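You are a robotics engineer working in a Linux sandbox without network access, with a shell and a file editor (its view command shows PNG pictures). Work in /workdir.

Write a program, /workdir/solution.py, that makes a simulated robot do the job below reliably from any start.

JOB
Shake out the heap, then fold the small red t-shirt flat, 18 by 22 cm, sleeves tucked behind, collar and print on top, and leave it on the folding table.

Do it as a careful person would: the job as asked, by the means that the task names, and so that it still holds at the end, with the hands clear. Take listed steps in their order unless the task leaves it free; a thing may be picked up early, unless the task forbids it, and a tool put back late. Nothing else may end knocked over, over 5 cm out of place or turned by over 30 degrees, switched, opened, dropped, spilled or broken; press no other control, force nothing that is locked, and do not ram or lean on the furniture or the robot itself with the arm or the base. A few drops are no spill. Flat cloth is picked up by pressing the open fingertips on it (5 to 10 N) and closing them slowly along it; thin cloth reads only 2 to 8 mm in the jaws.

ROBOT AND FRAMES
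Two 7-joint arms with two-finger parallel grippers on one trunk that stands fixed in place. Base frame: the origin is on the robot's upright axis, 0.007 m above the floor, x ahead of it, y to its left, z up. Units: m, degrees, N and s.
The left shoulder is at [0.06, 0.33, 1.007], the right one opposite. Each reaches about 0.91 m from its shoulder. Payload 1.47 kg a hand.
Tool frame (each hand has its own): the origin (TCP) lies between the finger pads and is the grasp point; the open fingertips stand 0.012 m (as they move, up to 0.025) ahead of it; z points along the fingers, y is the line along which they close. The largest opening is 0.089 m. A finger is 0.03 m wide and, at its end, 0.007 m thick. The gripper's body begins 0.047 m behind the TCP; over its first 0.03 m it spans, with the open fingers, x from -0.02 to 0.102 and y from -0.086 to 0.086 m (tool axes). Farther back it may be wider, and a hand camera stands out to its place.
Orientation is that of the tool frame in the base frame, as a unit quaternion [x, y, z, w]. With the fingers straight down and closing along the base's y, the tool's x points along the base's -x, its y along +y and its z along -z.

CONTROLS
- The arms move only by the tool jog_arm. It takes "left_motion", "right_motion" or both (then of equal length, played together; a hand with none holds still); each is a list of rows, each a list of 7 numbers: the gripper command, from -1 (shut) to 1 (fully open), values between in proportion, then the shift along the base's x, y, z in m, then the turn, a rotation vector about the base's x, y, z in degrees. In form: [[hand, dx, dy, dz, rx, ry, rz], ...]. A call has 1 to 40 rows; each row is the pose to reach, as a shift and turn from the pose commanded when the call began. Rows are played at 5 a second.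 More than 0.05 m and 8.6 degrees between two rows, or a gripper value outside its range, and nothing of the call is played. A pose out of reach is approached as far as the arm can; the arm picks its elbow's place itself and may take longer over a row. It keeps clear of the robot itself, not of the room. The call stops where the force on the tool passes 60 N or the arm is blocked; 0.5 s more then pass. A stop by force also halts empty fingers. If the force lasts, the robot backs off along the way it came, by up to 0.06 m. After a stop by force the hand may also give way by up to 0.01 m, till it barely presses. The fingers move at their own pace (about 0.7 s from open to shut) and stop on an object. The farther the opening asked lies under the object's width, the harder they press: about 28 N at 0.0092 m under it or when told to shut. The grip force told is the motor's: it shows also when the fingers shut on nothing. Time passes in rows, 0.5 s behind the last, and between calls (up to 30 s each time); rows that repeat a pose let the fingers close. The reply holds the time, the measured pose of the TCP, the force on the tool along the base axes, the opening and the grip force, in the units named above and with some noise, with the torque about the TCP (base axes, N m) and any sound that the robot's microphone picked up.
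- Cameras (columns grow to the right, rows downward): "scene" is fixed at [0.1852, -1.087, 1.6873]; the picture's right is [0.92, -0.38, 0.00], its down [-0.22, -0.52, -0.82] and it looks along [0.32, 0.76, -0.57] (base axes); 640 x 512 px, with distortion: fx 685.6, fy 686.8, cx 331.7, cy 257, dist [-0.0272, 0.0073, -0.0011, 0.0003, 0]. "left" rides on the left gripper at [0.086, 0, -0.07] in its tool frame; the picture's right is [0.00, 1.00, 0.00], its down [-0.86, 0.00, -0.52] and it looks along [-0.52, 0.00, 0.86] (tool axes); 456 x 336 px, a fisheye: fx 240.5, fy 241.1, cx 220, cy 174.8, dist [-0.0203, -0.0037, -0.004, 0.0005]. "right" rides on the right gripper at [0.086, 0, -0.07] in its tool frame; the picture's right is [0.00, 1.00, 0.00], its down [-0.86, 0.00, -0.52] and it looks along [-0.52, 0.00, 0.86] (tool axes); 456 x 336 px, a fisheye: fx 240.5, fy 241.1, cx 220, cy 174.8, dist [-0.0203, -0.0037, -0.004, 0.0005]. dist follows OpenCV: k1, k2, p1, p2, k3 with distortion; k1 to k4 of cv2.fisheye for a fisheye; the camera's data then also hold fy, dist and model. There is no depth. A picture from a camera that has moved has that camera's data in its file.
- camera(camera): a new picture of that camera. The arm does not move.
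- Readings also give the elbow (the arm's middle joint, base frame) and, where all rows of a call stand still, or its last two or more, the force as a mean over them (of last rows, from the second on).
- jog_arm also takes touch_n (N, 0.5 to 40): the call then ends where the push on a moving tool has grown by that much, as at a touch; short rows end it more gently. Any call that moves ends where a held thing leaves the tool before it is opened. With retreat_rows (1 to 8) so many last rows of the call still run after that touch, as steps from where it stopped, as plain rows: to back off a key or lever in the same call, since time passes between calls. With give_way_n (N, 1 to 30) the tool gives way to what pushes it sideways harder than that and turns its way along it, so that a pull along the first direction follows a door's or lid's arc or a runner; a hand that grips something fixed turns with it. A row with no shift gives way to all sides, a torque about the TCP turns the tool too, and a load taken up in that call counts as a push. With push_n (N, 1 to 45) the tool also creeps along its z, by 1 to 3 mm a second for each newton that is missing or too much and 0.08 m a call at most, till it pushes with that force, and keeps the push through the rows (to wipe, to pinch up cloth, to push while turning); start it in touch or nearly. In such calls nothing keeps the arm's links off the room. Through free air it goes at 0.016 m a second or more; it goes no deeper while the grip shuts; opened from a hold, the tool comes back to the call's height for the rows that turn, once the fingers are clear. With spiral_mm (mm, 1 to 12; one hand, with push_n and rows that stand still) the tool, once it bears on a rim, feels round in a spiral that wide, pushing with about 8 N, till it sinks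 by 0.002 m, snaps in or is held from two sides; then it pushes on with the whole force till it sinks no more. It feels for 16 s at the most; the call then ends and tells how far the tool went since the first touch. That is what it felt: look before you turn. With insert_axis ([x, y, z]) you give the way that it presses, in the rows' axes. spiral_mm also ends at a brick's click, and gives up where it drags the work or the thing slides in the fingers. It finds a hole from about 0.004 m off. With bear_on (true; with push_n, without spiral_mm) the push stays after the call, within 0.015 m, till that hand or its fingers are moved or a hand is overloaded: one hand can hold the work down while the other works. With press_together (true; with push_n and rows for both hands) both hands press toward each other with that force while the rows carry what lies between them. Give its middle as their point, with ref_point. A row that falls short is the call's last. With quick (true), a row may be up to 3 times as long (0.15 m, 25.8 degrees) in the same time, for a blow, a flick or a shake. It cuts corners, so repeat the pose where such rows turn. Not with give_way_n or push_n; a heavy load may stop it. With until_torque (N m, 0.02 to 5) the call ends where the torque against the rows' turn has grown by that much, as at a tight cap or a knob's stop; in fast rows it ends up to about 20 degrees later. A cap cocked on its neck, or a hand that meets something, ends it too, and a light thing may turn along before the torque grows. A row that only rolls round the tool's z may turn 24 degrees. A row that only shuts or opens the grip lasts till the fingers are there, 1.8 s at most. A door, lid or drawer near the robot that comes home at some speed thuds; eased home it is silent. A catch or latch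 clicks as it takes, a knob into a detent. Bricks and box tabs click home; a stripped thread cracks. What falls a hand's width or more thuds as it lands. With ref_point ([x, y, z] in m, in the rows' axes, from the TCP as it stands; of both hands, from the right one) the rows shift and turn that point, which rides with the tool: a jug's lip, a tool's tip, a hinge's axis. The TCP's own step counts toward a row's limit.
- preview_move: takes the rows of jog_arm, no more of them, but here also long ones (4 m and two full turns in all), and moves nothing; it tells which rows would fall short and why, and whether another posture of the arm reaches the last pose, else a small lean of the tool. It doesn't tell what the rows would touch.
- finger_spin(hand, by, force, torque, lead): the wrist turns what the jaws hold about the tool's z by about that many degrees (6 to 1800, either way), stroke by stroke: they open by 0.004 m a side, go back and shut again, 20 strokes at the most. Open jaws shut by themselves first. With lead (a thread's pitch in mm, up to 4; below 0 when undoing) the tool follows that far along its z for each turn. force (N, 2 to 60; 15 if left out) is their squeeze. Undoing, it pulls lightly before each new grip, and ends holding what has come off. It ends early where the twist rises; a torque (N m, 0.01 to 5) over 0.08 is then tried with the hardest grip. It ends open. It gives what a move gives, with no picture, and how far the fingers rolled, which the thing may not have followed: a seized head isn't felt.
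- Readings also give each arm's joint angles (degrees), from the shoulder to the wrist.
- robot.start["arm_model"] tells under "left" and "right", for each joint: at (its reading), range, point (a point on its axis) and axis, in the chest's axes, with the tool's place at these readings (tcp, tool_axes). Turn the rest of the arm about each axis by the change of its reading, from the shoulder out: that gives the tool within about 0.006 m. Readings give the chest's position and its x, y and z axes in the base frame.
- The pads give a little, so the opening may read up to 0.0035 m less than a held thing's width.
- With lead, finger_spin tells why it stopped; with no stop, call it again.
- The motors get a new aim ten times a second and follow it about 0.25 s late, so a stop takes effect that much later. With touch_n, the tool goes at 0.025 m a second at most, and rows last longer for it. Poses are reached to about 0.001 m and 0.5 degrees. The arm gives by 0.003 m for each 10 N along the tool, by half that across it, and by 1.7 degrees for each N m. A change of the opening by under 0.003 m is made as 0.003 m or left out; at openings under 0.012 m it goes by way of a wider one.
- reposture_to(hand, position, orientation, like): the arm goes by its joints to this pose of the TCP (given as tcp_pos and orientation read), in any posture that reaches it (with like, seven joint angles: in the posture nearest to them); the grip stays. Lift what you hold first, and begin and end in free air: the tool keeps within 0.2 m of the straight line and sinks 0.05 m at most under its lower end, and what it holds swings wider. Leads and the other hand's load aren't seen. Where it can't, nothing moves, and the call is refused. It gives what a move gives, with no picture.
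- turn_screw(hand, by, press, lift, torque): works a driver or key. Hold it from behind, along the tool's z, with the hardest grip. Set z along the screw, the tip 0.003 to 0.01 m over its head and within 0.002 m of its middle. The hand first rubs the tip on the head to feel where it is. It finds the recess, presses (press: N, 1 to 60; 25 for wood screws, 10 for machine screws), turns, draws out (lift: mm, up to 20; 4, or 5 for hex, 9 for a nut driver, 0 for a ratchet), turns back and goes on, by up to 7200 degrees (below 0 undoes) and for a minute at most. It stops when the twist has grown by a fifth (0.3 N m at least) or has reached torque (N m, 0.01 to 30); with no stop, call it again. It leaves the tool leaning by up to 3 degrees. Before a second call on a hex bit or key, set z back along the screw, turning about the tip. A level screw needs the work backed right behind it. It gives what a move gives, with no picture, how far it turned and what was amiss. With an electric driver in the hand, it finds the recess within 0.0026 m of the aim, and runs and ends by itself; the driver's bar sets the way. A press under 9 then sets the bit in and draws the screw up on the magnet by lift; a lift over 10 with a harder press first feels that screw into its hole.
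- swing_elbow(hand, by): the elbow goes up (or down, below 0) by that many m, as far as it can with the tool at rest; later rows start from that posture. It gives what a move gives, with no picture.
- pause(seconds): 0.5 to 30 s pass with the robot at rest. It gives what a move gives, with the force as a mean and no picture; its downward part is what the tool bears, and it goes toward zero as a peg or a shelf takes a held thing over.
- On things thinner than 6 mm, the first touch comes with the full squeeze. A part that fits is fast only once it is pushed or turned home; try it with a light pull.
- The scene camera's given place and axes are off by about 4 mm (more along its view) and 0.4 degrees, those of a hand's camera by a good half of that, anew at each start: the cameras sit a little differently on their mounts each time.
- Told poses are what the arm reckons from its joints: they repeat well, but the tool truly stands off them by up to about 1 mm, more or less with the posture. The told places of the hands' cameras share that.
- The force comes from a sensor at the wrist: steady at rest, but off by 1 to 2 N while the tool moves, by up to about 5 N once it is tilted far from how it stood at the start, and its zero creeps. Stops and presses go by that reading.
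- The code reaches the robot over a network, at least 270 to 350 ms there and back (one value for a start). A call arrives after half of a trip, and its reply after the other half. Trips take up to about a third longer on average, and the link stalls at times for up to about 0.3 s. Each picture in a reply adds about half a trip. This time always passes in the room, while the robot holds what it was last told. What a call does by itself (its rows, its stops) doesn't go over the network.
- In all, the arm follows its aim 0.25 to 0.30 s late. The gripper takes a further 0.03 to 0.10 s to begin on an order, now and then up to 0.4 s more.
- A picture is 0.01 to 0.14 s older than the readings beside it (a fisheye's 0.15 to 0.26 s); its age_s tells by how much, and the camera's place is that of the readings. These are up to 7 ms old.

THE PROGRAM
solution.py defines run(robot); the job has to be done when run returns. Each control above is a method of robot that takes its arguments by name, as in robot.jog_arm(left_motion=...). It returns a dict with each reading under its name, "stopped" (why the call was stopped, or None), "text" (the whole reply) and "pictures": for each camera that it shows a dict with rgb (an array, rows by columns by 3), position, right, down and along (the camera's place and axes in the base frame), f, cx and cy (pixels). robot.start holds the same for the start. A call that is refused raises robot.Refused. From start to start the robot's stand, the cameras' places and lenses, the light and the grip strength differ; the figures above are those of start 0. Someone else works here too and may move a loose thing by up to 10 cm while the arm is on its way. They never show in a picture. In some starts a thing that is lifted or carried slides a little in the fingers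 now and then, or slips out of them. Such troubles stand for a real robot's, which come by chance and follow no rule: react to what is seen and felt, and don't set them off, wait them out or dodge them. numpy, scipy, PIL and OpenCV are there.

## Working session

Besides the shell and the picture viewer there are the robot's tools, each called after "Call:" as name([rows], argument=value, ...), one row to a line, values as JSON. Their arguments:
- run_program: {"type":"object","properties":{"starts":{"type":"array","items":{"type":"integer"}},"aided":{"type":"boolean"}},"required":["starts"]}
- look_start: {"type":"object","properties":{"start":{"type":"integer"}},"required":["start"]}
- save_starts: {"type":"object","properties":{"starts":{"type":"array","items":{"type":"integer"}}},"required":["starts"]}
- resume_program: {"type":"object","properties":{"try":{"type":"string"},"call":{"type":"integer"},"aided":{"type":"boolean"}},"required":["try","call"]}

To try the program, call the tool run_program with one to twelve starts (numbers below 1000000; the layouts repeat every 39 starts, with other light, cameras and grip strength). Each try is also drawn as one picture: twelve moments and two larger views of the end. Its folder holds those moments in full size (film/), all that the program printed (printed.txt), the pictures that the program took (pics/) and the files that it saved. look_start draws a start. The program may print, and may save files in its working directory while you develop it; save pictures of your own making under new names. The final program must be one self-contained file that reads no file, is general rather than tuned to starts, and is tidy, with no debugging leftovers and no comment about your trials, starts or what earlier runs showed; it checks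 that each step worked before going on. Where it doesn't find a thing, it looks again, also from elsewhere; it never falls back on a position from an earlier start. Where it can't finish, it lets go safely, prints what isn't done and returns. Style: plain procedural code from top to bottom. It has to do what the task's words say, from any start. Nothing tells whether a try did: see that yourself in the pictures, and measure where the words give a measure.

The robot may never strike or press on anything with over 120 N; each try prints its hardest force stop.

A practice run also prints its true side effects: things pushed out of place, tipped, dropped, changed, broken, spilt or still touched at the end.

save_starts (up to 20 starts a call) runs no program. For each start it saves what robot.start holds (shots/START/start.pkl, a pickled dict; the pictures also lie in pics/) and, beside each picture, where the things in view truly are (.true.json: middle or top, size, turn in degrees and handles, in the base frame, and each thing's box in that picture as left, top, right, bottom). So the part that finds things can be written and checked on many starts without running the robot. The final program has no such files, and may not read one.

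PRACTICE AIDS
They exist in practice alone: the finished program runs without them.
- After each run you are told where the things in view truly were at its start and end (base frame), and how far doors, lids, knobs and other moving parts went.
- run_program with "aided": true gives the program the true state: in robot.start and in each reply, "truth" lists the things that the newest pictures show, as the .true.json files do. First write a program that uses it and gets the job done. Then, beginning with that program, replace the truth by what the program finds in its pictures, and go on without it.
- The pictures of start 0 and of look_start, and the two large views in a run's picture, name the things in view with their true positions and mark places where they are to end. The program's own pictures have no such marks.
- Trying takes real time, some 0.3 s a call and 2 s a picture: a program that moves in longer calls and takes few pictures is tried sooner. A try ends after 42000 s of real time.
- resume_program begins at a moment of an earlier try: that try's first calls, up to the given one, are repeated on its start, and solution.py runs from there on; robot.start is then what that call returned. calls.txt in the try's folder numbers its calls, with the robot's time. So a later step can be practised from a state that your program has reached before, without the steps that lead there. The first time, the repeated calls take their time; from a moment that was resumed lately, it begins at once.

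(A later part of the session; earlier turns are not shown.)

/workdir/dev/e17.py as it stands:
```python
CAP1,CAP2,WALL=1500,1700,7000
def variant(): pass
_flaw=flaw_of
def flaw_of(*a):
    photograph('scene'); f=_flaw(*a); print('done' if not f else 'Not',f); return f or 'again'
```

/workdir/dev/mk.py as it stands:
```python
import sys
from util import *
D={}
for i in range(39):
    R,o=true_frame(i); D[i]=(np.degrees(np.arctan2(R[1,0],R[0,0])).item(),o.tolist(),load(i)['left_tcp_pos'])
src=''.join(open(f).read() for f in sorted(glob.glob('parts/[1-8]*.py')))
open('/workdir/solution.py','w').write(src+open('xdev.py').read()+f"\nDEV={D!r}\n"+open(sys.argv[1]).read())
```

```bash
cd /workdir/dev && cat parts/50_folding* parts/60_main*; python3 mk.py e17.py; python3 -c "import ast;ast.parse(open('/workdir/solution.py').read())"
```

```text
# ---------------------------------------------------------------- folding

HALF_STRIP = WIDTH / 2 + 0.002
DRAG_STYLES = ((0.8, 1), (0.8, 0), (0.4, 1), (0.2, 0), (0.5, 0.5), (0, 1), (-0.3, 0))


def fold_way(spot, point, tool, lean):
    """Waypoints that carry a pinch over in an arc. The wrist leans ahead, so that the cloth's edge falls forward."""
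    way, shares = unit(spot["travel"]), np.array([0, 0.06, 0.2, 0.4, 0.6, 0.8, 0.94, 1])
    roll = at(across(way), 0) * (0 if lean is None else np.radians(lean) - np.arcsin(-tool[:2, 2] @ way))
    last = turn(roll) @ tool
    end = at(point[:2] + spot["travel"] + 0.02 * (tool - last)[:2, 2], pinch_height(last) + 0.014)
    heights = np.maximum(2 * spot["apex"] * np.sqrt(shares * (1 - shares)), spot["rise"] * (1 - shares ** 2))
    return [(point + share * (end - point) + height * UP, turn(share * roll) @ tool, None)
            for share, height in zip(shares, heights)]


def drag_way(spot, point, tool, style):
    """Waypoints that drag a pinch along its path. The style tells by what shares the wrist turns along and straightens up."""
    turning, straightening = style
    upright, way = turn_between(tool, fingers_down(yaw_of(tool))), []
    for share, (shift, angle) in zip(np.linspace(0, 1, len(spot["path"])), spot["path"]):
        turned = turn(np.radians(turning * angle) * UP) @ turn(share * straightening * upright) @ tool
        way.append((at(point[:2] + shift + 0.02 * (tool - turned)[:2, 2], pinch_height(turned) + 0.012), turned, None))
    return way


def carrying(spots, way_of, styles, begin):
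    """Rows that carry the pinches in the first of the styles that the arms can do."""
    return first(plan({hand: way_of(spot, begin[hand]["point"], begin[hand]["tool"], style)
                       for hand, spot in spots.items()}, begin, step=0.03, margin=0.006) for style in styles)


def way_to_carry(spots, way_of, styles):
    return approach(spots, lambda state: carrying(spots, way_of, styles, state))


def carry(view, spots, way_of, styles, makeshifts):
    """Pinch the spots, carry them and let go; False, with nothing moved, if the arms can't."""
    way = way_to_carry(spots, way_of, styles)
    log("carry", {hand: (spot["point"], spot.get("travel"), spot.get("rise")) for hand, spot in spots.items()}, styles, bool(way) or rig["why"])
    if way:
        pinch(view, spots, way)
        perform(carrying(spots, way_of, styles + makeshifts, posture()), "carry the cloth")
        let_go(spots, 0.02 * unit(sum(spot.get("travel", np.zeros(2)) for spot in spots.values())))
    return bool(way)


def fold(view, options):
    """Fold by the first of these sets of spots that the arms can manage."""
    return any(carry(view, spots, fold_way, leans, (None, 0, -20, -40))
               for spots in options for leans in ((45, 25), (None, -25)))


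def measured(lie, points):
    """How far points lie from the hem toward the collar, and to the left of the shirt's middle line."""
    return spun(points - lie["hem"], -lie["angle"]).T


def flap_spots(view, lie):
    """Spots from which to fold in what stands out beside the strip: sleeves first, then the hem's corners."""
    rim = outline(view["shirt"])
    along, aside = measured(lie, rim)
    edges = [np.median(np.append(aside[(abs(along - 0.3) < 0.08) & (side * aside > 0)], side)) for side in (1, -1)]
    creases = [edge - np.sign(edge) * HALF_STRIP for edge in edges if abs(edge) < 0.125]
    aside, spots = aside - np.mean(creases or 0), []
    for sleeve, side in itertools.product((True, False), (1, -1)):
        tip = np.argmax(np.where(along > 0.2, side * aside + 0.2 * along, -1) if sleeve else
                        np.where(along < 0.16, side * aside - 0.15 * along, -1))
        excess = side * aside[tip] - HALF_STRIP
        inward = unit(MAP[view["shirt"] & (np.linalg.norm(MAP - rim[tip], axis=-1) < 0.04)].mean(0) - rim[tip])
        travel = max(2 * excess - 0.005, 0.1) if sleeve else 2 * excess + 0.02
        if excess > (0.028 if sleeve else 0.016):
            spots.append({"point": np.maximum(rim[tip] + 0.011 * inward, SAFELY_ON), "closing": lie["angle"] + 90,
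                          "leeway": 90, "opening": 0.035, "travel": travel * heading(lie["angle"] - 90 * side),
                          "rise": 0.005, "apex": 0.01 + travel / 4, "sleeve": sleeve})
    log("edges", edges, [spot["travel"] for spot in spots])
    return sorted(spots, key=lambda spot: (not spot["sleeve"], len(pinch_tools(rig["near"], spot))))


def ready_to_fold(view, lie):
    """Whether the shirt lies flat on its face, with its sleeves and hem within reach."""
    if not lie["sure"] or lie["face_up"] or area_of(view["shirt"]) < 0.117 * lie["size"] ** 2:
        return False
    marks = np.array([(0.05, 0.154, 0.024), (0.13, 0.153, 0.018), (0.2, 0.152, 0.018), (0.395, 0.11, 0.016),
                      (0.41, 0.07, 0.014), (0.0, 0.09, 0.03), (0.0, 0.0, 0.03), (0.33, 0.17, 0.045)])
    off = cKDTree(lie["rim"]).query([placed(lie, marks[:, :2] * [1, side]) for side in (1, -1)])[0]
    log("marks", *[" ".join(str(round(1000 * value)) for value in row) for row in off])
    return np.all(off < marks[:, 2]) and all(
        any(way_to_carry({hand: spot}, fold_way, (25, None, -25)) for hand in (rig["near"], rig["far"]))
        for spot in flap_spots(view, lie))


def fold_flap(view, spot):
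    if not fold(view, [{hand: spot} for hand in (rig["near"], rig["far"])]):
        raise Hindered("could not reach the shirt's side")


def strip_lie(view, lie):
    """The lie set along the middle of the strip that is left once both sides are folded in."""
    along, aside = measured(lie, MAP[view["shirt"]])
    slope, offset = np.polyfit(along, aside, 1)
    return {"hem": lie["hem"] + spun([along.max() - LENGTH, offset], lie["angle"]), "size": 1.0,
            "angle": lie["angle"] + np.degrees(np.arctan(slope))}


def strip_corners(view, lie):
    """Points just inside the strip's corners, in the shirt's own axes: the shoulders, then the hem's ends."""
    rim = measured(lie, outline(view["shirt"])).T
    return np.array([rim[np.argmax(rim @ [end, 1.2 * side])] - [0.01 * end, 0.01 * side]
                     for end in (1, -1) for side in (1, -1)])


def halving_spots(lie, corners, rise):
    """Spots for both hands at the strip's shoulders. Lifting them by `rise` draws the hem nearer, for a shorter way."""
    drawn = np.interp(rise, [0.01, 0.19, 0.233], [0, 0.105, 0.15])
    travel = -(2 * (corners[:2, 0].mean() - LENGTH + HEIGHT) - 0.04 - drawn) * heading(lie["angle"])
    points = np.maximum(placed(lie, corners[:2]), SAFELY_ON)
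    points = min(points, points[::-1], key=lambda pair: crowding(*pair) + crowding(*pair + travel))
    return {hand: {"point": point, "closing": lie["angle"], "leeway": 90, "opening": 0.035, "travel": travel,
                   "rise": rise, "apex": 0.12} for hand, point in zip(HANDS, points)}


def fold_in_half(view, lie, rises):
    """Carry both shoulders over to the hem; False, with nothing moved, if the hands can't from here."""
    return fold(view, [halving_spots(lie, strip_corners(view, lie), rise) for rise in rises])


def strip_goals(lie):
    """Lies along the table's front, as far toward the near arm as the far hand can follow."""
    side, near, far = SIDE[rig["far"]], shoulder(rig["near"])[:2], shoulder(rig["far"])[:2]
    track = np.column_stack([np.full(40, FRONT + 0.04), np.linspace(-0.28, 0.1, 40)])[::int(side)] - far
    within = (np.linalg.norm(track, axis=1) < 0.82) & (side * unit(track) @ across(near - far) > 0.175)
    limit, goals = far[1] + track[within.argmax(), 1], []
    for toward_far, slant, shift in itertools.product((False, True), (10, 0, 20), (0, 0.03, -0.03, 0.06)):
        angle = side * (90 - slant if toward_far else -90 - slant)
        reach = LENGTH / 2 * heading(angle)[1]
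        middle = min(limit + side * (abs(reach) - 0.02), 0.2 - reach) + side * shift
        goal = {"hem": np.array([FRONT + 0.022 - spun(STRIP, angle)[:, 0].min(), middle - reach]),
                "angle": angle, "size": 1.0}
        if placed(goal, STRIP)[:, 1].min() > RIGHT + 0.02 and not UNDER_WARMER[cell_of(placed(goal, STRIP))].any():
            goals.append(goal)
    return [goal for goal in goals if abs(wrap(goal["angle"] - lie["angle"] + 40 * side)) < 100]


def dragging_spots(lie, goal, corners):
    """Pairs of spots at the strip's two ends from which it can be dragged to the goal, easiest first."""
    spin, middle = wrap(goal["angle"] - lie["angle"]), np.array([LENGTH / 2, 0])
    shares = np.linspace(0, 1, 8)
    paths = np.array([(1 - share) * placed(lie, middle) + share * placed(goal, middle)
                      + spun(corners - middle, lie["angle"] + share * spin) for share in shares])
    paths[1:] += np.maximum(SAFELY_ON - 0.02 - paths[1:].min(1, keepdims=True), 0)
    options = []
    for pair in itertools.permutations(range(4), 2):
        reach = max(np.linalg.norm(paths[:, i] - shoulder(hand)[:2], axis=1).max() for hand, i in zip(HANDS, pair))
        if pair[0] // 2 != pair[1] // 2 and reach < 0.87:
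            cost = max(crowding(*step) for step in paths[:, pair]) + (0.6 if pair[0] % 2 == pair[1] % 2 else 0)
            options.append((cost, {hand: {"point": np.maximum(paths[0, i], SAFELY_ON), "closing": lie["angle"] + 90,
                                          "leeway": 90, "opening": 0.04,
                                          "path": list(zip(paths[:, i] - paths[0, i], shares * spin))}
                                   for hand, i in zip(HANDS, pair)}))
    return [spots for cost, spots in sorted(options, key=lambda option: option[0])[:3]]


def tug_spot(view, lie, goal):
    """A spot on the strip's rim from which one hand can draw it, unturned, toward the goal."""
    rim, middle = outline(view["shirt"]), MAP[view["shirt"]].mean(0)
    shift = np.maximum(placed(goal, [LENGTH / 2, 0]) - middle, SAFELY_ON - rim.min(0))
    return {"point": rim[np.argmax(unit(rim - middle) @ shift)] - 0.012 * unit(shift), "closing": bearing(shift),
            "leeway": 90, "opening": 0.04, "path": [(0 * shift, 0), (shift, 0)]}


def swivel(view, lie, rises):
    """Drag the strip to where both hands can fold it in half, or a part of the way; gives how it should lie then."""
    corners = strip_corners(view, lie)
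    workable = (goal for rise in rises for goal in strip_goals(lie)[:6]
                if way_to_carry(halving_spots(goal, corners, rise), fold_way, (None, 25, -25)))

    def dragged(goal):
        log("goal", goal)
        return any(carry(view, spots, drag_way, DRAG_STYLES[:4], DRAG_STYLES[4:])
                   for spots in dragging_spots(lie, goal, corners))

    goal = first(goal for goal in itertools.islice(workable, 3) if dragged(goal))
    if goal:
        return goal
    for goal in strip_goals(lie)[:1]:
        spot, spin = tug_spot(view, lie, goal), wrap(goal["angle"] - lie["angle"])
        if np.linalg.norm(spot["path"][-1][0]) > 0.03 and carry(view, {rig["near"]: spot}, drag_way, DRAG_STYLES[:2], ()):
            return {**lie, "hem": lie["hem"] + spot["path"][-1][0]}
        halfway = {**lie, "hem": (lie["hem"] + goal["hem"]) / 2, "angle": lie["angle"] + spin / 2}
        if abs(spin) > 20 and dragged(halfway):
            return halfway
    raise Hindered("could not bring the shirt's shoulders within reach")


def extent(view, lie):
    """Length and width of the smallest rectangle round the cloth, the length being the side nearer to the lie's axis."""
    rim = outline(view["shirt"])
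    return min((np.ptp(spun(rim, turned - lie["angle"]), axis=0) for turned in range(-20, 21)), key=np.prod)


def flaw_of(view, lie, slack):
    """What is wrong with the folded shirt; None if nothing is."""
    length, width = extent(view, lie)
    log("rect", width, length, area_of(view["shirt"]) / (length * width), area_of(print_cells(view)) * 1e4)
    if area_of(print_cells(view)) < 0.003:
        return "the print is not on top"
    if max(abs(length - HEIGHT), abs(width - WIDTH)) > slack or area_of(view["shirt"]) < 0.75 * length * width:
        return f"the fold is uneven or off size, {100 * width:.0f} by {100 * length:.0f} cm"
    if area_of(view["shirt"] & ~ON_TABLE) > 0.0015:
        return "the shirt hangs over the table's edge"
    return None


# ---------------------------------------------------------------- the job

def fresh_attempt(number):
    rig.update(tried=[], drawn_out=False)
    return {"number": number, "throws": 0, "lie": None, "flaps": 0, "drags": 0, "halved": False}


def next_step(attempt):
    """Look at the shirt and do what is due; True once it is folded as asked. Raises Spoilt if it has to be redone."""
    lie = attempt["lie"]
    view = look(placed(lie, [0.1 if attempt["halved"] else 0.21, 0])[1] if lie else -0.07)
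    slack = min(0.02 + 0.004 * attempt["number"], 0.032)

    # Shake it out until it lies flat on its face.
    if not lie:
        lie = recognise(view)
        log("lie", lie["score"], lie["sure"], "up" if lie["face_up"] else "down", wrap(lie["angle"]), lie["hem"], lie["size"], "area", area_of(view["shirt"]))
        if not (attempt["throws"] and ready_to_fold(view, lie)):
            shake_out(view, lie)
            attempt["throws"] += 1
            return False

    # Check the finished fold.
    if attempt["halved"]:
        flaw = flaw_of(view, lie, slack)
        if flaw:
            raise Spoilt(flaw)
        return True

    # Fold the sleeves and sides onto the back.
    lie = attempt["lie"] = tracked(view, lie)
    if not lie:
        raise Spoilt("the shirt lost its shape")
    flaps = flap_spots(view, lie)
    if flaps and attempt["flaps"] < 7:
        fold_flap(view, flaps[0])
        attempt["flaps"] += 1
        return False

    # Fold the collar's end over onto the hem's, after turning the strip to where both hands can do so.
    lie = attempt["lie"] = strip_lie(view, lie)
    length, width = extent(view, lie)
    log("strip", width, length, lie)
    if abs(width - WIDTH) > slack + 0.015 or length < 0.37 or attempt["drags"] > 3:
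        raise Spoilt("the sides are not folded in evenly")
    rises = (0.01, 0.19, 0.233)
    attempt["halved"] = fold_in_half(view, lie, rises if attempt["drags"] else rises[:1])
    if not attempt["halved"]:
        attempt["lie"] = swivel(view, lie, rises)
        attempt["drags"] += 1
    return False


def shake_out_and_fold():
    """Work step by step, starting over from the shaking when a fold is spoilt."""
    attempt = fresh_attempt(0)
    for _ in range(120):
        try:
            if next_step(attempt):
                return
            rig["setbacks"] = 0
        except Hindered as trouble:
            log("HINDERED", *str(trouble).split(), rig["why"])
            put_down(not attempt["lie"])
            rig["setbacks"] += 1
            if attempt["lie"] and (isinstance(trouble, Spoilt) or rig["setbacks"] > 3):
                attempt, rig["setbacks"] = fresh_attempt(attempt["number"] + 1), 0
            if rig["setbacks"] > 8 or attempt["number"] > 6:
                raise
    raise Hindered("the shirt would not come to lie flat")


def run(robot):
    rig.update(robot=robot, start=robot.start, now=robot.start, grip=dict.fromkeys(HANDS, WIDE), setbacks=0,
               luck=np.random.default_rng(0))
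    try:
        find_table()
        shake_out_and_fold()
        print("The shirt is shaken out and folded, and lies on the table with its collar and print on top.")
    except Hindered as trouble:
        print(f"Not done: the shirt is not folded as asked ({trouble}).")
```

Call:
run_program(starts=[8,12,19,21,10,16,18,22,29,7,17,11], aided=true)

```text
start 8: the program ran to its end; ended at 774 s after 333 calls; force stops 0; side effects: none; picture: runs/023_start8/film.png
truly, at the start (base frame, m): folding table top [0.64, -0.172, 0.855], turned -95.0 degrees; small red t-shirt middle [0.554, -0.071, 0.882], its own corners (two of the hem, then the upper outer ends) [[0.514, -0.005, 0.874], [0.557, -0.041, 0.9], [0.533, -0.176, 0.859], [0.48, -0.001, 0.856]], the middle of its top edge [0.526, -0.044, 0.856], 20% lying open
truly, at the end (base frame, m): folding table top [0.64, -0.172, 0.855], turned -95.0 degrees; small red t-shirt middle [0.574, -0.258, 0.861], its own corners (two of the hem, then the upper outer ends) [[0.654, -0.488, 0.864], [0.49, -0.47, 0.862], [0.65, -0.173, 0.86], [0.762, -0.15, 0.859]], the middle of its top edge [0.511, -0.065, 0.856], 61% lying open; guest towel middle [0.261, 0.484, 1.107], its own corners [[0.106, 0.486, 0.934], [0.413, 0.46, 0.937], [0.414, 0.483, 0.967], [0.115, 0.505, 0.968]], 5% lying open; towel warmer door middle [0.764, 0.238, 1.054], turned to 0.0 degrees (shut 0.0, open 110.0)
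truly, parts that move: tumble dryer water tank slides from 0 (shut) to 200 (open) mm: 0 at the start, 0 to 0 on the way, 0 at the end; towel warmer door turns from 0 (shut) to 110 (open) degrees: 0 at the start, 0 to 0 on the way, 0 at the end; towel warmer switch turns from -7 (shut) to 7 (open) degrees: -7 at the start, -7 to -7 on the way, -7 at the end; tumble dryer program dial turns from 0 (shut) to 315 (open) degrees: 0 at the start, 0 to 0 on the way, 0 at the end

start 12: the program ran to its end; ended at 1071 s after 268 calls; force stops 0; side effects: none; picture: runs/023_start12/film.png
truly, at the start (base frame, m): small red t-shirt middle [0.568, -0.12, 0.889], its own corners (two of the hem, then the upper outer ends) [[0.598, -0.099, 0.86], [0.567, -0.135, 0.885], [0.515, -0.015, 0.875], [0.554, -0.184, 0.86]], the middle of its top edge [0.48, -0.088, 0.879], 18% lying open; towel warmer door middle [0.715, 0.282, 1.058], turned to 0.0 degrees (shut 0.0, open 110.0); towel warmer switch middle [0.716, 0.133, 0.893], turned to -7.0 degrees (shut -7.0, open 7.0)
truly, at the end (base frame, m): folding table top [0.629, -0.137, 0.859], turned -90.0 degrees; small red t-shirt middle [0.564, -0.145, 0.875], its own corners (two of the hem, then the upper outer ends) [[0.621, -0.199, 0.87], [0.527, -0.297, 0.86], [0.58, -0.337, 0.861], [0.576, 0.061, 0.86]], the middle of its top edge [0.624, -0.154, 0.861], 37% lying open; guest towel middle [0.191, 0.481, 1.111], its own corners [[0.037, 0.469, 0.938], [0.345, 0.472, 0.941], [0.344, 0.494, 0.971], [0.044, 0.489, 0.972]], 5% lying open; towel warmer door middle [0.715, 0.282, 1.058], turned to 0.0 degrees (shut 0.0, open 110.0); towel warmer switch middle [0.716, 0.133, 0.893], turned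 to -7.0 degrees (shut -7.0, open 7.0)
truly, parts that move: towel warmer door turns from 0 (shut) to 110 (open) degrees: 0 at the start, 0 to 0 on the way, 0 at the end; towel warmer switch turns from -7 (shut) to 7 (open) degrees: -7 at the start, -7 to -7 on the way, -7 at the end; tumble dryer water tank slides from 0 (shut) to 200 (open) mm: 0 at the start, 0 to 0 on the way, 0 at the end; tumble dryer program dial turns from 0 (shut) to 315 (open) degrees: 0 at the start, 0 to 0 on the way, 0 at the end

start 19: the program ran to its end; ended at 819 s after 306 calls; force stops 0; side effects: none; picture: runs/023_start19/film.png
truly, at the start (base frame, m): folding table top [0.616, -0.166, 0.857], turned -95.0 degrees; small red t-shirt middle [0.571, -0.078, 0.884], its own corners (two of the hem, then the upper outer ends) [[0.608, -0.035, 0.875], [0.56, -0.055, 0.888], [0.601, 0.041, 0.859], [0.646, -0.158, 0.858]], the middle of its top edge [0.53, -0.057, 0.863], 21% lying open; towel warmer door middle [0.742, 0.243, 1.056], turned to 0.0 degrees (shut 0.0, open 110.0); towel warmer switch middle [0.728, 0.095, 0.891], turned to -7.0 degrees (shut -7.0, open 7.0); guest towel middle [0.239, 0.492, 1.109], its own corners [[0.084, 0.494, 0.936], [0.391, 0.468, 0.939], [0.393, 0.49, 0.969], [0.094, 0.514, 0.97]], 5% lying open
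truly, at the end (base frame, m): folding table top [0.616, -0.166, 0.857], turned -95.0 degrees; small red t-shirt middle [0.534, -0.21, 0.868], its own corners (two of the hem, then the upper outer ends) [[0.584, -0.062, 0.863], [0.585, -0.246, 0.86], [0.463, -0.457, 0.859], [0.675, -0.063, 0.859]], the middle of its top edge [0.602, -0.305, 0.865], 41% lying open; towel warmer door middle [0.742, 0.243, 1.056], turned to 0.0 degrees (shut 0.0, open 110.0); guest towel middle [0.239, 0.492, 1.109], its own corners [[0.084, 0.494, 0.936], [0.391, 0.468, 0.939], [0.393, 0.49, 0.969], [0.094, 0.514, 0.97]], 5% lying open; towel warmer switch middle [0.728, 0.095, 0.891], turned to -7.0 degrees (shut -7.0, open 7.0)
truly, parts that move: towel warmer door turns from 0 (shut) to 110 (open) degrees: 0 at the start, 0 to 0 on the way, 0 at the end; towel warmer switch turns from -7 (shut) to 7 (open) degrees: -7 at the start, -7 to -7 on the way, -7 at the end; tumble dryer water tank slides from 0 (shut) to 200 (open) mm: 0 at the start, 0 to 0 on the way, 0 at the end; tumble dryer program dial turns from 0 (shut) to 315 (open) degrees: 0 at the start, 0 to 0 on the way, 0 at the end

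start 21: the program ran to its end; ended at 809 s after 329 calls; force stops 0; side effects: none; picture: runs/023_start21/film.png
truly, at the start (base frame, m): folding table top [0.63, -0.134, 0.848], turned -91.0 degrees; small red t-shirt middle [0.555, -0.058, 0.883], its own corners (two of the hem, then the upper outer ends) [[0.484, -0.081, 0.85], [0.545, -0.068, 0.85], [0.607, -0.086, 0.849], [0.49, 0.014, 0.849]], the middle of its top edge [0.599, -0.023, 0.856], 19% lying open; guest towel middle [0.209, 0.496, 1.1], its own corners [[0.054, 0.488, 0.928], [0.362, 0.482, 0.93], [0.362, 0.505, 0.96], [0.063, 0.508, 0.962]], 5% lying open; towel warmer door middle [0.727, 0.282, 1.047], turned to 0.0 degrees (shut 0.0, open 110.0)
truly, at the end (base frame, m): folding table top [0.63, -0.134, 0.848], turned -91.0 degrees; small red t-shirt middle [0.618, -0.272, 0.853], its own corners (two of the hem, then the upper outer ends) [[0.648, -0.018, 0.85], [0.498, -0.129, 0.85], [0.465, -0.462, 0.859], [0.884, -0.285, 0.854]], the middle of its top edge [0.681, -0.448, 0.851], 85% lying open; towel warmer door middle [0.727, 0.282, 1.047], turned to 0.0 degrees (shut 0.0, open 110.0); towel warmer switch middle [0.724, 0.133, 0.882], turned to -7.0 degrees (shut -7.0, open 7.0); guest towel middle [0.209, 0.496, 1.1], its own corners [[0.054, 0.488, 0.928], [0.362, 0.482, 0.93], [0.362, 0.505, 0.96], [0.063, 0.508, 0.962]], 5% lying open
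truly, parts that move: towel warmer door turns from 0 (shut) to 110 (open) degrees: 0 at the start, 0 to 0 on the way, 0 at the end; towel warmer switch turns from -7 (shut) to 7 (open) degrees: -7 at the start, -7 to -7 on the way, -7 at the end; tumble dryer water tank slides from 0 (shut) to 200 (open) mm: 0 at the start, 0 to 0 on the way, 0 at the end; tumble dryer program dial turns from 0 (shut) to 315 (open) degrees: 0 at the start, 0 to 0 on the way, 0 at the end

start 10: the program ran to its end; ended at 807 s after 354 calls; force stops 0; side effects: none; picture: runs/023_start10/film.png
truly, at the start (base frame, m): folding table top [0.536, 0.378, 0.861], turned -46.0 degrees; small red t-shirt middle [0.439, 0.365, 0.893], its own corners (two of the hem, then the upper outer ends) [[0.437, 0.315, 0.863], [0.411, 0.36, 0.883], [0.508, 0.317, 0.863], [0.35, 0.355, 0.862]], the middle of its top edge [0.514, 0.419, 0.866], 18% lying open; towel warmer switch middle [0.411, 0.632, 0.895], turned to -7.0 degrees (shut -7.0, open 7.0); towel warmer door middle [0.307, 0.739, 1.06], turned to 0.0 degrees (shut 0.0, open 110.0); towel warmer plug middle [0.752, 0.727, 1.061], turned -46.0 degrees; towel warmer cord middle [0.713, 0.725, 0.923]
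truly, at the end (base frame, m): folding table top [0.536, 0.378, 0.861], turned -46.0 degrees; small red t-shirt middle [0.535, 0.281, 0.874], its own corners (two of the hem, then the upper outer ends) [[0.671, 0.163, 0.865], [0.697, 0.169, 0.882], [0.446, 0.347, 0.89], [0.532, 0.368, 0.871]], the middle of its top edge [0.369, 0.411, 0.871], 44% lying open
truly, parts that move: towel warmer switch turns from -7 (shut) to 7 (open) degrees: -7 at the start, -7 to -7 on the way, -7 at the end; towel warmer door turns from 0 (shut) to 110 (open) degrees: 0 at the start, 0 to 0 on the way, 0 at the end; tumble dryer water tank slides from 0 (shut) to 200 (open) mm: 0 at the start, 0 to 0 on the way, 0 at the end; tumble dryer program dial turns from 0 (shut) to 315 (open) degrees: 0 at the start, 0 to 0 on the way, 0 at the end

start 16: the program ran to its end; ended at 789 s after 323 calls; force stops 0; side effects: none; picture: runs/023_start16/film.png
truly, at the start (base frame, m): folding table top [0.498, 0.413, 0.853], turned -38.0 degrees; small red t-shirt middle [0.46, 0.324, 0.884], its own corners (two of the hem, then the upper outer ends) [[0.465, 0.266, 0.854], [0.463, 0.318, 0.864], [0.575, 0.329, 0.854], [0.321, 0.353, 0.854]], the middle of its top edge [0.49, 0.394, 0.861], 22% lying open; towel warmer door middle [0.223, 0.742, 1.052], turned to 0.0 degrees (shut 0.0, open 110.0)
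truly, at the end (base frame, m): folding table top [0.498, 0.413, 0.853], turned -38.0 degrees; small red t-shirt middle [0.605, 0.347, 0.86], its own corners (two of the hem, then the upper outer ends) [[0.85, 0.294, 0.854], [0.657, 0.126, 0.873], [0.375, 0.352, 0.868], [0.72, 0.549, 0.854]], the middle of its top edge [0.494, 0.458, 0.854], 76% lying open
truly, parts that move: towel warmer door turns from 0 (shut) to 110 (open) degrees: 0 at the start, 0 to 0 on the way, 0 at the end; tumble dryer water tank slides from 0 (shut) to 200 (open) mm: 0 at the start, 0 to 0 on the way, 0 at the end; tumble dryer program dial turns from 0 (shut) to 315 (open) degrees: 0 at the start, 0 to 0 on the way, 0 at the end; towel warmer switch turns from -7 (shut) to 7 (open) degrees: -7 at the start, -7 to -7 on the way, -7 at the end

start 18: the program ran to its end; ended at 794 s after 329 calls; force stops 0; side effects: none; picture: runs/023_start18/film.png
truly, at the start (base frame, m): folding table top [0.518, 0.401, 0.855], turned -41.0 degrees; small red t-shirt middle [0.476, 0.35, 0.888], its own corners (two of the hem, then the upper outer ends) [[0.514, 0.311, 0.857], [0.476, 0.348, 0.857], [0.584, 0.348, 0.857], [0.364, 0.325, 0.857]], the middle of its top edge [0.512, 0.435, 0.859], 21% lying open; towel warmer door middle [0.262, 0.744, 1.054], turned to 0.0 degrees (shut 0.0, open 110.0); towel warmer switch middle [0.374, 0.645, 0.89], turned to -7.0 degrees (shut -7.0, open 7.0); towel warmer plug middle [0.707, 0.765, 1.055], turned -41.0 degrees; towel warmer cord middle [0.668, 0.76, 0.917]
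truly, at the end (base frame, m): folding table top [0.518, 0.401, 0.855], turned -41.0 degrees; small red t-shirt middle [0.591, 0.299, 0.863], its own corners (two of the hem, then the upper outer ends) [[0.373, 0.346, 0.868], [0.502, 0.531, 0.857], [0.704, 0.368, 0.857], [0.657, 0.104, 0.869]], the middle of its top edge [0.741, 0.211, 0.857], 73% lying open
truly, parts that move: towel warmer door turns from 0 (shut) to 110 (open) degrees: 0 at the start, 0 to 0 on the way, 0 at the end; towel warmer switch turns from -7 (shut) to 7 (open) degrees: -7 at the start, -7 to -7 on the way, -7 at the end; tumble dryer water tank slides from 0 (shut) to 200 (open) mm: 0 at the start, 0 to 0 on the way, 0 at the end; tumble dryer program dial turns from 0 (shut) to 315 (open) degrees: 0 at the start, 0 to 0 on the way, 0 at the end

start 22: the program ran to its end; ended at 870 s after 351 calls; force stops 0; side effects: none; picture: runs/023_start22/film.png
truly, at the start (base frame, m): folding table top [0.517, 0.384, 0.857], turned -43.0 degrees; small red t-shirt middle [0.46, 0.405, 0.89], its own corners (two of the hem, then the upper outer ends) [[0.475, 0.457, 0.863], [0.451, 0.427, 0.859], [0.391, 0.371, 0.858], [0.507, 0.469, 0.858]], the middle of its top edge [0.474, 0.352, 0.86], 18% lying open; towel warmer door middle [0.271, 0.734, 1.056], turned to 0.0 degrees (shut 0.0, open 110.0); towel warmer switch middle [0.38, 0.632, 0.891], turned to -7.0 degrees (shut -7.0, open 7.0); towel warmer plug middle [0.717, 0.743, 1.057], turned -43.0 degrees
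truly, at the end (base frame, m): folding table top [0.517, 0.384, 0.857], turned -43.0 degrees; small red t-shirt middle [0.556, 0.294, 0.867], its own corners (two of the hem, then the upper outer ends) [[0.735, 0.184, 0.887], [0.71, 0.149, 0.872], [0.483, 0.385, 0.89], [0.46, 0.356, 0.864]], the middle of its top edge [0.407, 0.429, 0.859], 46% lying open
truly, parts that move: towel warmer door turns from 0 (shut) to 110 (open) degrees: 0 at the start, 0 to 0 on the way, 0 at the end; towel warmer switch turns from -7 (shut) to 7 (open) degrees: -7 at the start, -7 to -7 on the way, -7 at the end; tumble dryer water tank slides from 0 (shut) to 200 (open) mm: 0 at the start, 0 to 0 on the way, 0 at the end; tumble dryer program dial turns from 0 (shut) to 315 (open) degrees: 0 at the start, 0 to 0 on the way, 0 at the end

start 29: the program ran to its end; ended at 779 s after 334 calls; force stops 0; side effects: none; picture: runs/023_start29/film.png
truly, at the start (base frame, m): folding table top [0.393, -0.515, 0.843], turned -133.0 degrees; small red t-shirt middle [0.364, -0.421, 0.867], its own corners (two of the hem, then the upper outer ends) [[0.424, -0.404, 0.845], [0.405, -0.429, 0.872], [0.356, -0.467, 0.852], [0.466, -0.358, 0.844]], the middle of its top edge [0.407, -0.481, 0.862], 23% lying open; guest towel middle [0.498, 0.235, 1.095], its own corners [[0.376, 0.333, 0.922], [0.602, 0.123, 0.925], [0.618, 0.14, 0.955], [0.397, 0.343, 0.957]], 5% lying open; towel warmer switch middle [0.641, -0.378, 0.877], turned to -7.0 degrees (shut -7.0, open 7.0); towel warmer plug middle [0.752, -0.714, 1.043], turned -133.0 degrees; towel warmer door middle [0.743, -0.269, 1.042], turned to 0.0 degrees (shut 0.0, open 110.0); towel warmer cord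 middle [0.748, -0.676, 0.905]
truly, at the end (base frame, m): folding table top [0.393, -0.515, 0.843], turned -133.0 degrees; small red t-shirt middle [0.335, -0.509, 0.849], its own corners (two of the hem, then the upper outer ends) [[0.582, -0.548, 0.846], [0.35, -0.764, 0.845], [0.108, -0.618, 0.855], [0.454, -0.285, 0.858]], the middle of its top edge [0.333, -0.505, 0.851], 72% lying open; guest towel middle [0.498, 0.235, 1.095], its own corners [[0.376, 0.333, 0.922], [0.602, 0.123, 0.925], [0.618, 0.14, 0.955], [0.397, 0.343, 0.957]], 5% lying open
truly, parts that move: towel warmer switch turns from -7 (shut) to 7 (open) degrees: -7 at the start, -7 to -7 on the way, -7 at the end; towel warmer door turns from 0 (shut) to 110 (open) degrees: 0 at the start, 0 to 0 on the way, 0 at the end; tumble dryer water tank slides from 0 (shut) to 200 (open) mm: 0 at the start, 0 to 0 on the way, 0 at the end; tumble dryer program dial turns from 0 (shut) to 315 (open) degrees: 0 at the start, 0 to 0 on the way, 0 at the end

start 7: the program ran to its end; ended at 733 s after 295 calls; force stops 0; side effects: none; picture: runs/023_start7/film.png
truly, at the start (base frame, m): folding table top [0.439, -0.487, 0.859], turned -129.0 degrees; small red t-shirt middle [0.354, -0.385, 0.889], its own corners (two of the hem, then the upper outer ends) [[0.425, -0.422, 0.86], [0.356, -0.397, 0.86], [0.31, -0.337, 0.86], [0.343, -0.482, 0.86]], the middle of its top edge [0.265, -0.35, 0.855], 19% lying open; guest towel middle [0.492, 0.269, 1.11], its own corners [[0.365, 0.358, 0.938], [0.605, 0.164, 0.94], [0.618, 0.182, 0.971], [0.384, 0.369, 0.972]], 5% lying open
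truly, at the end (base frame, m): folding table top [0.439, -0.487, 0.859], turned -129.0 degrees; small red t-shirt middle [0.35, -0.515, 0.866], its own corners (two of the hem, then the upper outer ends) [[0.316, -0.554, 0.86], [0.142, -0.674, 0.861], [0.416, -0.703, 0.867], [0.457, -0.287, 0.862]], the middle of its top edge [0.512, -0.467, 0.86], 58% lying open; guest towel middle [0.492, 0.269, 1.11], its own corners [[0.365, 0.358, 0.938], [0.605, 0.164, 0.94], [0.618, 0.182, 0.971], [0.384, 0.369, 0.972]], 5% lying open
truly, parts that move: tumble dryer water tank slides from 0 (shut) to 200 (open) mm: 0 at the start, 0 to 0 on the way, 0 at the end; towel warmer door turns from 0 (shut) to 110 (open) degrees: 0 at the start, 0 to 0 on the way, 0 at the end; towel warmer switch turns from -7 (shut) to 7 (open) degrees: -7 at the start, -7 to -7 on the way, -7 at the end; tumble dryer program dial turns from 0 (shut) to 315 (open) degrees: 0 at the start, 0 to 0 on the way, 0 at the end

start 17: the program ran to its end; ended at 739 s after 296 calls; force stops 0; side effects: none; picture: runs/023_start17/film.png
truly, at the start (base frame, m): folding table top [0.613, -0.379, 0.857], turned -139.0 degrees; small red t-shirt middle [0.572, -0.345, 0.894], its own corners (two of the hem, then the upper outer ends) [[0.608, -0.347, 0.859], [0.592, -0.367, 0.874], [0.558, -0.33, 0.859], [0.537, -0.433, 0.858]], the middle of its top edge [0.515, -0.35, 0.86], 19% lying open
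truly, at the end (base frame, m): folding table top [0.613, -0.379, 0.857], turned -139.0 degrees; small red t-shirt middle [0.52, -0.388, 0.867], its own corners (two of the hem, then the upper outer ends) [[0.613, -0.257, 0.874], [0.769, -0.322, 0.861], [0.563, -0.446, 0.859], [0.331, -0.455, 0.873]], the middle of its top edge [0.414, -0.464, 0.859], 58% lying open
truly, parts that move: tumble dryer water tank slides from 0 (shut) to 200 (open) mm: 0 at the start, 0 to 0 on the way, 0 at the end; towel warmer switch turns from -7 (shut) to 7 (open) degrees: -7 at the start, -7 to -7 on the way, -7 at the end; tumble dryer program dial turns from 0 (shut) to 315 (open) degrees: 0 at the start, 0 to 0 on the way, 0 at the end; towel warmer door turns from 0 (shut) to 110 (open) degrees: 0 at the start, 0 to 0 on the way, 0 at the end

start 11: the program ran to its end; ended at 823 s after 322 calls; force stops 0; side effects: none; picture: runs/023_start11/film.png
truly, at the start (base frame, m): folding table top [0.611, -0.363, 0.844], turned -139.0 degrees; small red t-shirt middle [0.579, -0.236, 0.873], its own corners (two of the hem, then the upper outer ends) [[0.523, -0.213, 0.846], [0.561, -0.236, 0.846], [0.538, -0.351, 0.846], [0.618, -0.126, 0.845]], the middle of its top edge [0.61, -0.23, 0.849], 22% lying open
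truly, at the end (base frame, m): folding table top [0.611, -0.363, 0.844], turned -139.0 degrees; small red t-shirt middle [0.51, -0.386, 0.854], its own corners (two of the hem, then the upper outer ends) [[0.741, -0.278, 0.857], [0.589, -0.226, 0.852], [0.31, -0.444, 0.856], [0.588, -0.477, 0.848]], the middle of its top edge [0.393, -0.48, 0.847], 64% lying open
truly, parts that move: tumble dryer water tank slides from 0 (shut) to 200 (open) mm: 0 at the start, 0 to 0 on the way, 0 at the end; towel warmer door turns from 0 (shut) to 110 (open) degrees: 0 at the start, 0 to 0 on the way, 0 at the end; towel warmer switch turns from -7 (shut) to 7 (open) degrees: -7 at the start, -7 to -7 on the way, -7 at the end; tumble dryer program dial turns from 0 (shut) to 315 (open) degrees: 0 at the start, 0 to 0 on the way, 0 at the end
```

```bash
cd /workdir/dev && cat brief.py; wc -l ../runs/023_start*/log.txt; grep -h -c leant ../runs/023_start*/log.txt | xargs; grep -H -E "frame|felt" ../runs/023_start*/log.txt | sed 's/..\/runs\/023_//;s/.log.txt//' 
```

```text
"""one line per run"""
import sys,re
import numpy as np
M={'H':(0,.155),'A':(.247,.152),'C':(.233,.196),'T':(.315,.246),'S':(.378,.15),'N':(.42,.048)}
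def name(g):
    d,k=min((np.hypot(g[0]-x,abs(g[1])-y),k) for k,(x,y) in M.items()); return (k if d<0.06 else '?')+'rl'[int(g[1]>0)]
for d in sorted(sys.argv[1:] if __name__=="__main__" else [],key=lambda d:int(d.split('start')[-1])):
    out=[];pend=None;n=0;t=''
    for l in open(d+'/log.txt'):
        w=l.split()
        if not w: continue
        if w[0]=='==': out.append(f"|{w[3][1:]}"); t=w[2]; n=0
        elif w[0]=='pair':
            m=re.search(r'(\[\[.*\]\])',l); pend=''.join(map(name,eval(m.group(1)))) if m else 'CREASE' if 'crease' in l else '??'; pend='-'*n+pend; n+=1
        elif w[0]=='carry': out.append(('SW' if 'None None' in l else 'S'+l.split(')}')[0][-4:] if l.count(':(')==2 else 'F'+l.split('{')[1][0]) if w[-1]=='True' else '.')
        elif len(w)>1 and w[1]=='pinch' and pend: out.append(pend+('s' if l.count(']w')==1 else '')); pend=None
        elif w[0]=='HINDERED': out.append('!<'+' '.join(w[1:]).replace('found no safe way to','nw')[:50]+'>')
        elif w[0] in('rect','GONE','STOPPED','done','Not','The','CAP','short') or 'Error' in w[0]: out.append(l.strip()[:60])
    print(d.split('start')[-1],t,' '.join(out))
   270 ../runs/023_start10/log.txt
   257 ../runs/023_start11/log.txt
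   382 ../runs/023_start12/log.txt
   247 ../runs/023_start16/log.txt
   219 ../runs/023_start17/log.txt
   267 ../runs/023_start18/log.txt
   261 ../runs/023_start19/log.txt
   272 ../runs/023_start21/log.txt
   283 ../runs/023_start22/log.txt
   236 ../runs/023_start29/log.txt
   223 ../runs/023_start7/log.txt
   276 ../runs/023_start8/log.txt
  3193 total
0 0 0 0 0 0 0 0 0 0 0 0
start10:   felt 0.001 [-0.293, 0.417, 0.6]
start10:   frame 10 0.268 [0.001, 0.001, 0.001]
start11:   felt 0.001 [-0.206, -0.086, 0.8]
start11:   frame 11 -0.290 [-0.006, -0.003, 0.001]
start12:   felt -0.001 [-0.2, 0.2, 0.6]
start12:   frame 12 -0.368 [-0.005, 0.003, -0.001]
start16:   felt 0.000 [-0.247, 0.315, 1.1]
start16:   frame 16 0.154 [0.006, -0.003, 0.0]
start17:   felt 0.000 [-0.106, -0.435, 1.2]
start17:   frame 17 -0.634 [-0.005, 0.003, 0.0]
start18:   felt 0.001 [0.017, 0.282, 0.8]
start18:   frame 18 -0.638 [0.0, -0.002, 0.001]
start19:   felt 0.000 [-0.01, 0.1, 0.2]
start19:   frame 19 -0.179 [-0.002, 0.007, 0.0]
start21:   felt 0.001 [-0.5, -0.013, 0.4]
start21:   frame 21 -0.524 [-0.003, 0.001, 0.001]
start22:   felt 0.002 [-0.014, -0.424, 1.0]
start22:   frame 22 0.468 [-0.003, -0.003, 0.002]
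start29:   felt 0.001 [-0.206, 0.218, 0.7]
start29:   frame 29 -0.347 [-0.006, -0.004, 0.001]
start7:   felt 0.000 [-0.499, -0.025, 0.6]
start7:   frame 7 -0.286 [0.0, -0.0, 0.0]
start8:   felt 0.001 [-0.09, -0.109, 0.4]
start8:   frame 8 -0.339 [-0.003, 0.003, 0.001]
```

```bash
cd /workdir/dev && grep -H -E "HINDERED|STOPPED|rect|done|Not|CAP|Trace|Error|strip" ../runs/023_start*/log.txt | sed 's/..\/runs\/023_start//;s/.log.txt//' | cut -c1-150
```

```text
10:   strip 0.166 0.437 {hem:[-0.193, -0.081] size:1.000 angle:354.613}
10:   strip 0.166 0.439 {hem:[-0.019, -0.295] size:1.000 angle:96.653}
10:   rect 0.196 0.214 0.838 21.280
10:Not the print is not on top
10:   HINDERED the print is not on top (arms [-0.118, -0.238, 0.146])
10:CAP
11:   HINDERED found the shirt moved (arms [0.108, -0.343, 0.117])
11:   strip 0.188 0.443 {hem:[-0.187, -0.095] size:1.000 angle:363.015}
11:   strip 0.175 0.459 {hem:[-0.002, 0.122] size:1.000 angle:-100.131}
11:   rect 0.193 0.239 0.845 29.680
11:Not the print is not on top
11:   HINDERED the print is not on top (right room [0.035, 0.067, 0.031])
11:CAP
12:CAP
16:   strip 0.198 0.437 {hem:[-0.167, -0.052] size:1.000 angle:-6.797}
16:   strip 0.187 0.446 {hem:[-0.01, -0.307] size:1.000 angle:99.451}
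16:   rect 0.206 0.215 0.831 21.120
16:Not the print is not on top
16:   HINDERED the print is not on top (right reach [-0.337, -0.284, 0.194])
16:CAP
17:  STOPPED stopped in row 4 (right hand): the held thing left the tool; the commanded pose is now the measured one
17:   HINDERED was stopped trying to shake the shirt None
17:   strip 0.157 0.439 {hem:[-0.196, -0.102] size:1.000 angle:-2.801}
17:   strip 0.134 0.440 {hem:[0.004, 0.118] size:1.000 angle:-102.213}
17:   HINDERED the sides are not folded in evenly (arms [-0.145, -0.268, 0.125])
17:CAP
18:   strip 0.176 0.448 {hem:[-0.194, -0.098] size:1.000 angle:2.400}
18:   strip 0.172 0.451 {hem:[-0.003, -0.308] size:1.000 angle:99.244}
18:   rect 0.184 0.222 0.806 19.680
18:Not the print is not on top
18:   HINDERED the print is not on top (right reach [-0.322, -0.303, 0.193])
18:CAP
19:   HINDERED lost hold of the cloth (left room [-0.237, 0.168, 0.34])
19:   strip 0.185 0.442 {hem:[-0.031, 0.154] size:1.000 angle:282.690}
19:   strip 0.168 0.430 {hem:[-0.027, 0.151] size:1.000 angle:-96.987}
19:   HINDERED could not bring the shirt's shoulders within reach (right reach [-0.061, -0.221, 0.275])
19:   strip 0.169 0.432 {hem:[-0.028, 0.151] size:1.000 angle:-96.931}
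19:   HINDERED could not bring the shirt's shoulders within reach (right reach [-0.019, -0.136, 0.345])
19:   strip 0.168 0.428 {hem:[-0.026, 0.149] size:1.000 angle:-97.066}
19:   strip 0.169 0.433 {hem:[-0.023, 0.115] size:1.000 angle:-97.238}
19:   rect 0.179 0.213 0.877 41.040
19:done None
19:   HINDERED again (left room [-0.091, 0.042, 0.109])
19:   HINDERED lost hold of the cloth (arms [-0.133, 0.012, 0.085])
19:CAP
21:   strip 0.189 0.444 {hem:[-0.177, -0.085] size:1.000 angle:-11.221}
21:   strip 0.184 0.442 {hem:[0.011, 0.159] size:1.000 angle:-102.701}
21:   rect 0.205 0.223 0.877 44.200
21:Not the fold is uneven or off size, 20 by 22 cm
21:   HINDERED the fold is uneven or off size, 20 by 22 cm (left reach [-0.107, 0.173, 0.171])
21:   strip 0.184 0.428 {hem:[-0.194, -0.036] size:1.000 angle:-5.963}
21:   strip 0.184 0.434 {hem:[-0.01, 0.144] size:1.000 angle:-102.852}
21:   rect 0.194 0.195 0.839 28.000
21:Not the print is not on top
21:   HINDERED the print is not on top (left reach [-0.084, 0.128, 0.16])
21:CAP
22:   strip 0.191 0.443 {hem:[-0.15, -0.119] size:1.000 angle:12.386}
22:   strip 0.184 0.450 {hem:[-0.015, -0.298] size:1.000 angle:96.844}
22:   rect 0.188 0.238 0.860 26.680
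22:Not the print is not on top
22:   HINDERED the print is not on top (arms [-0.007, -0.261, 0.199])
22:   strip 0.179 0.432 {hem:[-0.186, -0.09] size:1.000 angle:-0.578}
22:CAP
29:  STOPPED stopped in row 3 (right hand): the held thing left the tool; the commanded pose is now the measured one
29:   HINDERED was stopped trying to lift the shirt (right room [-0.07, 0.18, 0.045])
29:CAP
7:   strip 0.193 0.408 {hem:[-0.218, -0.102] size:1.000 angle:-4.293}
7:   strip 0.191 0.406 {hem:[-0.05, 0.332] size:1.000 angle:-91.600}
7:   rect 0.210 0.186 0.860 27.360
7:Not the print is not on top
7:   HINDERED the print is not on top (right room [-0.01, 0.183, 0.066])
7:CAP
8:   strip 0.189 0.394 {hem:[-0.166, -0.075] size:1.000 angle:1.938}
8:   strip 0.189 0.386 {hem:[-0.007, 0.174] size:1.000 angle:-101.176}
8:   rect 0.200 0.199 0.862 46.440
8:Not the fold is uneven or off size, 20 by 20 cm
8:   HINDERED the fold is uneven or off size, 20 by 20 cm (left reach [-0.125, 0.207, 0.171])
8:   HINDERED lost hold of the cloth (left reach [-0.125, 0.207, 0.171])
8:   HINDERED lost hold of the cloth (left reach [-0.191, 0.009, 0.382])
8:   strip 0.185 0.432 {hem:[-0.051, 0.09] size:1.000 angle:281.339}
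8:   strip 0.182 0.432 {hem:[-0.023, 0.163] size:1.000 angle:-98.590}
8:   rect 0.203 0.200 0.745 9.720
8:Not the print is not on top
8:   HINDERED the print is not on top (left room [-0.098, 0.09, 0.123])
8:CAP
```

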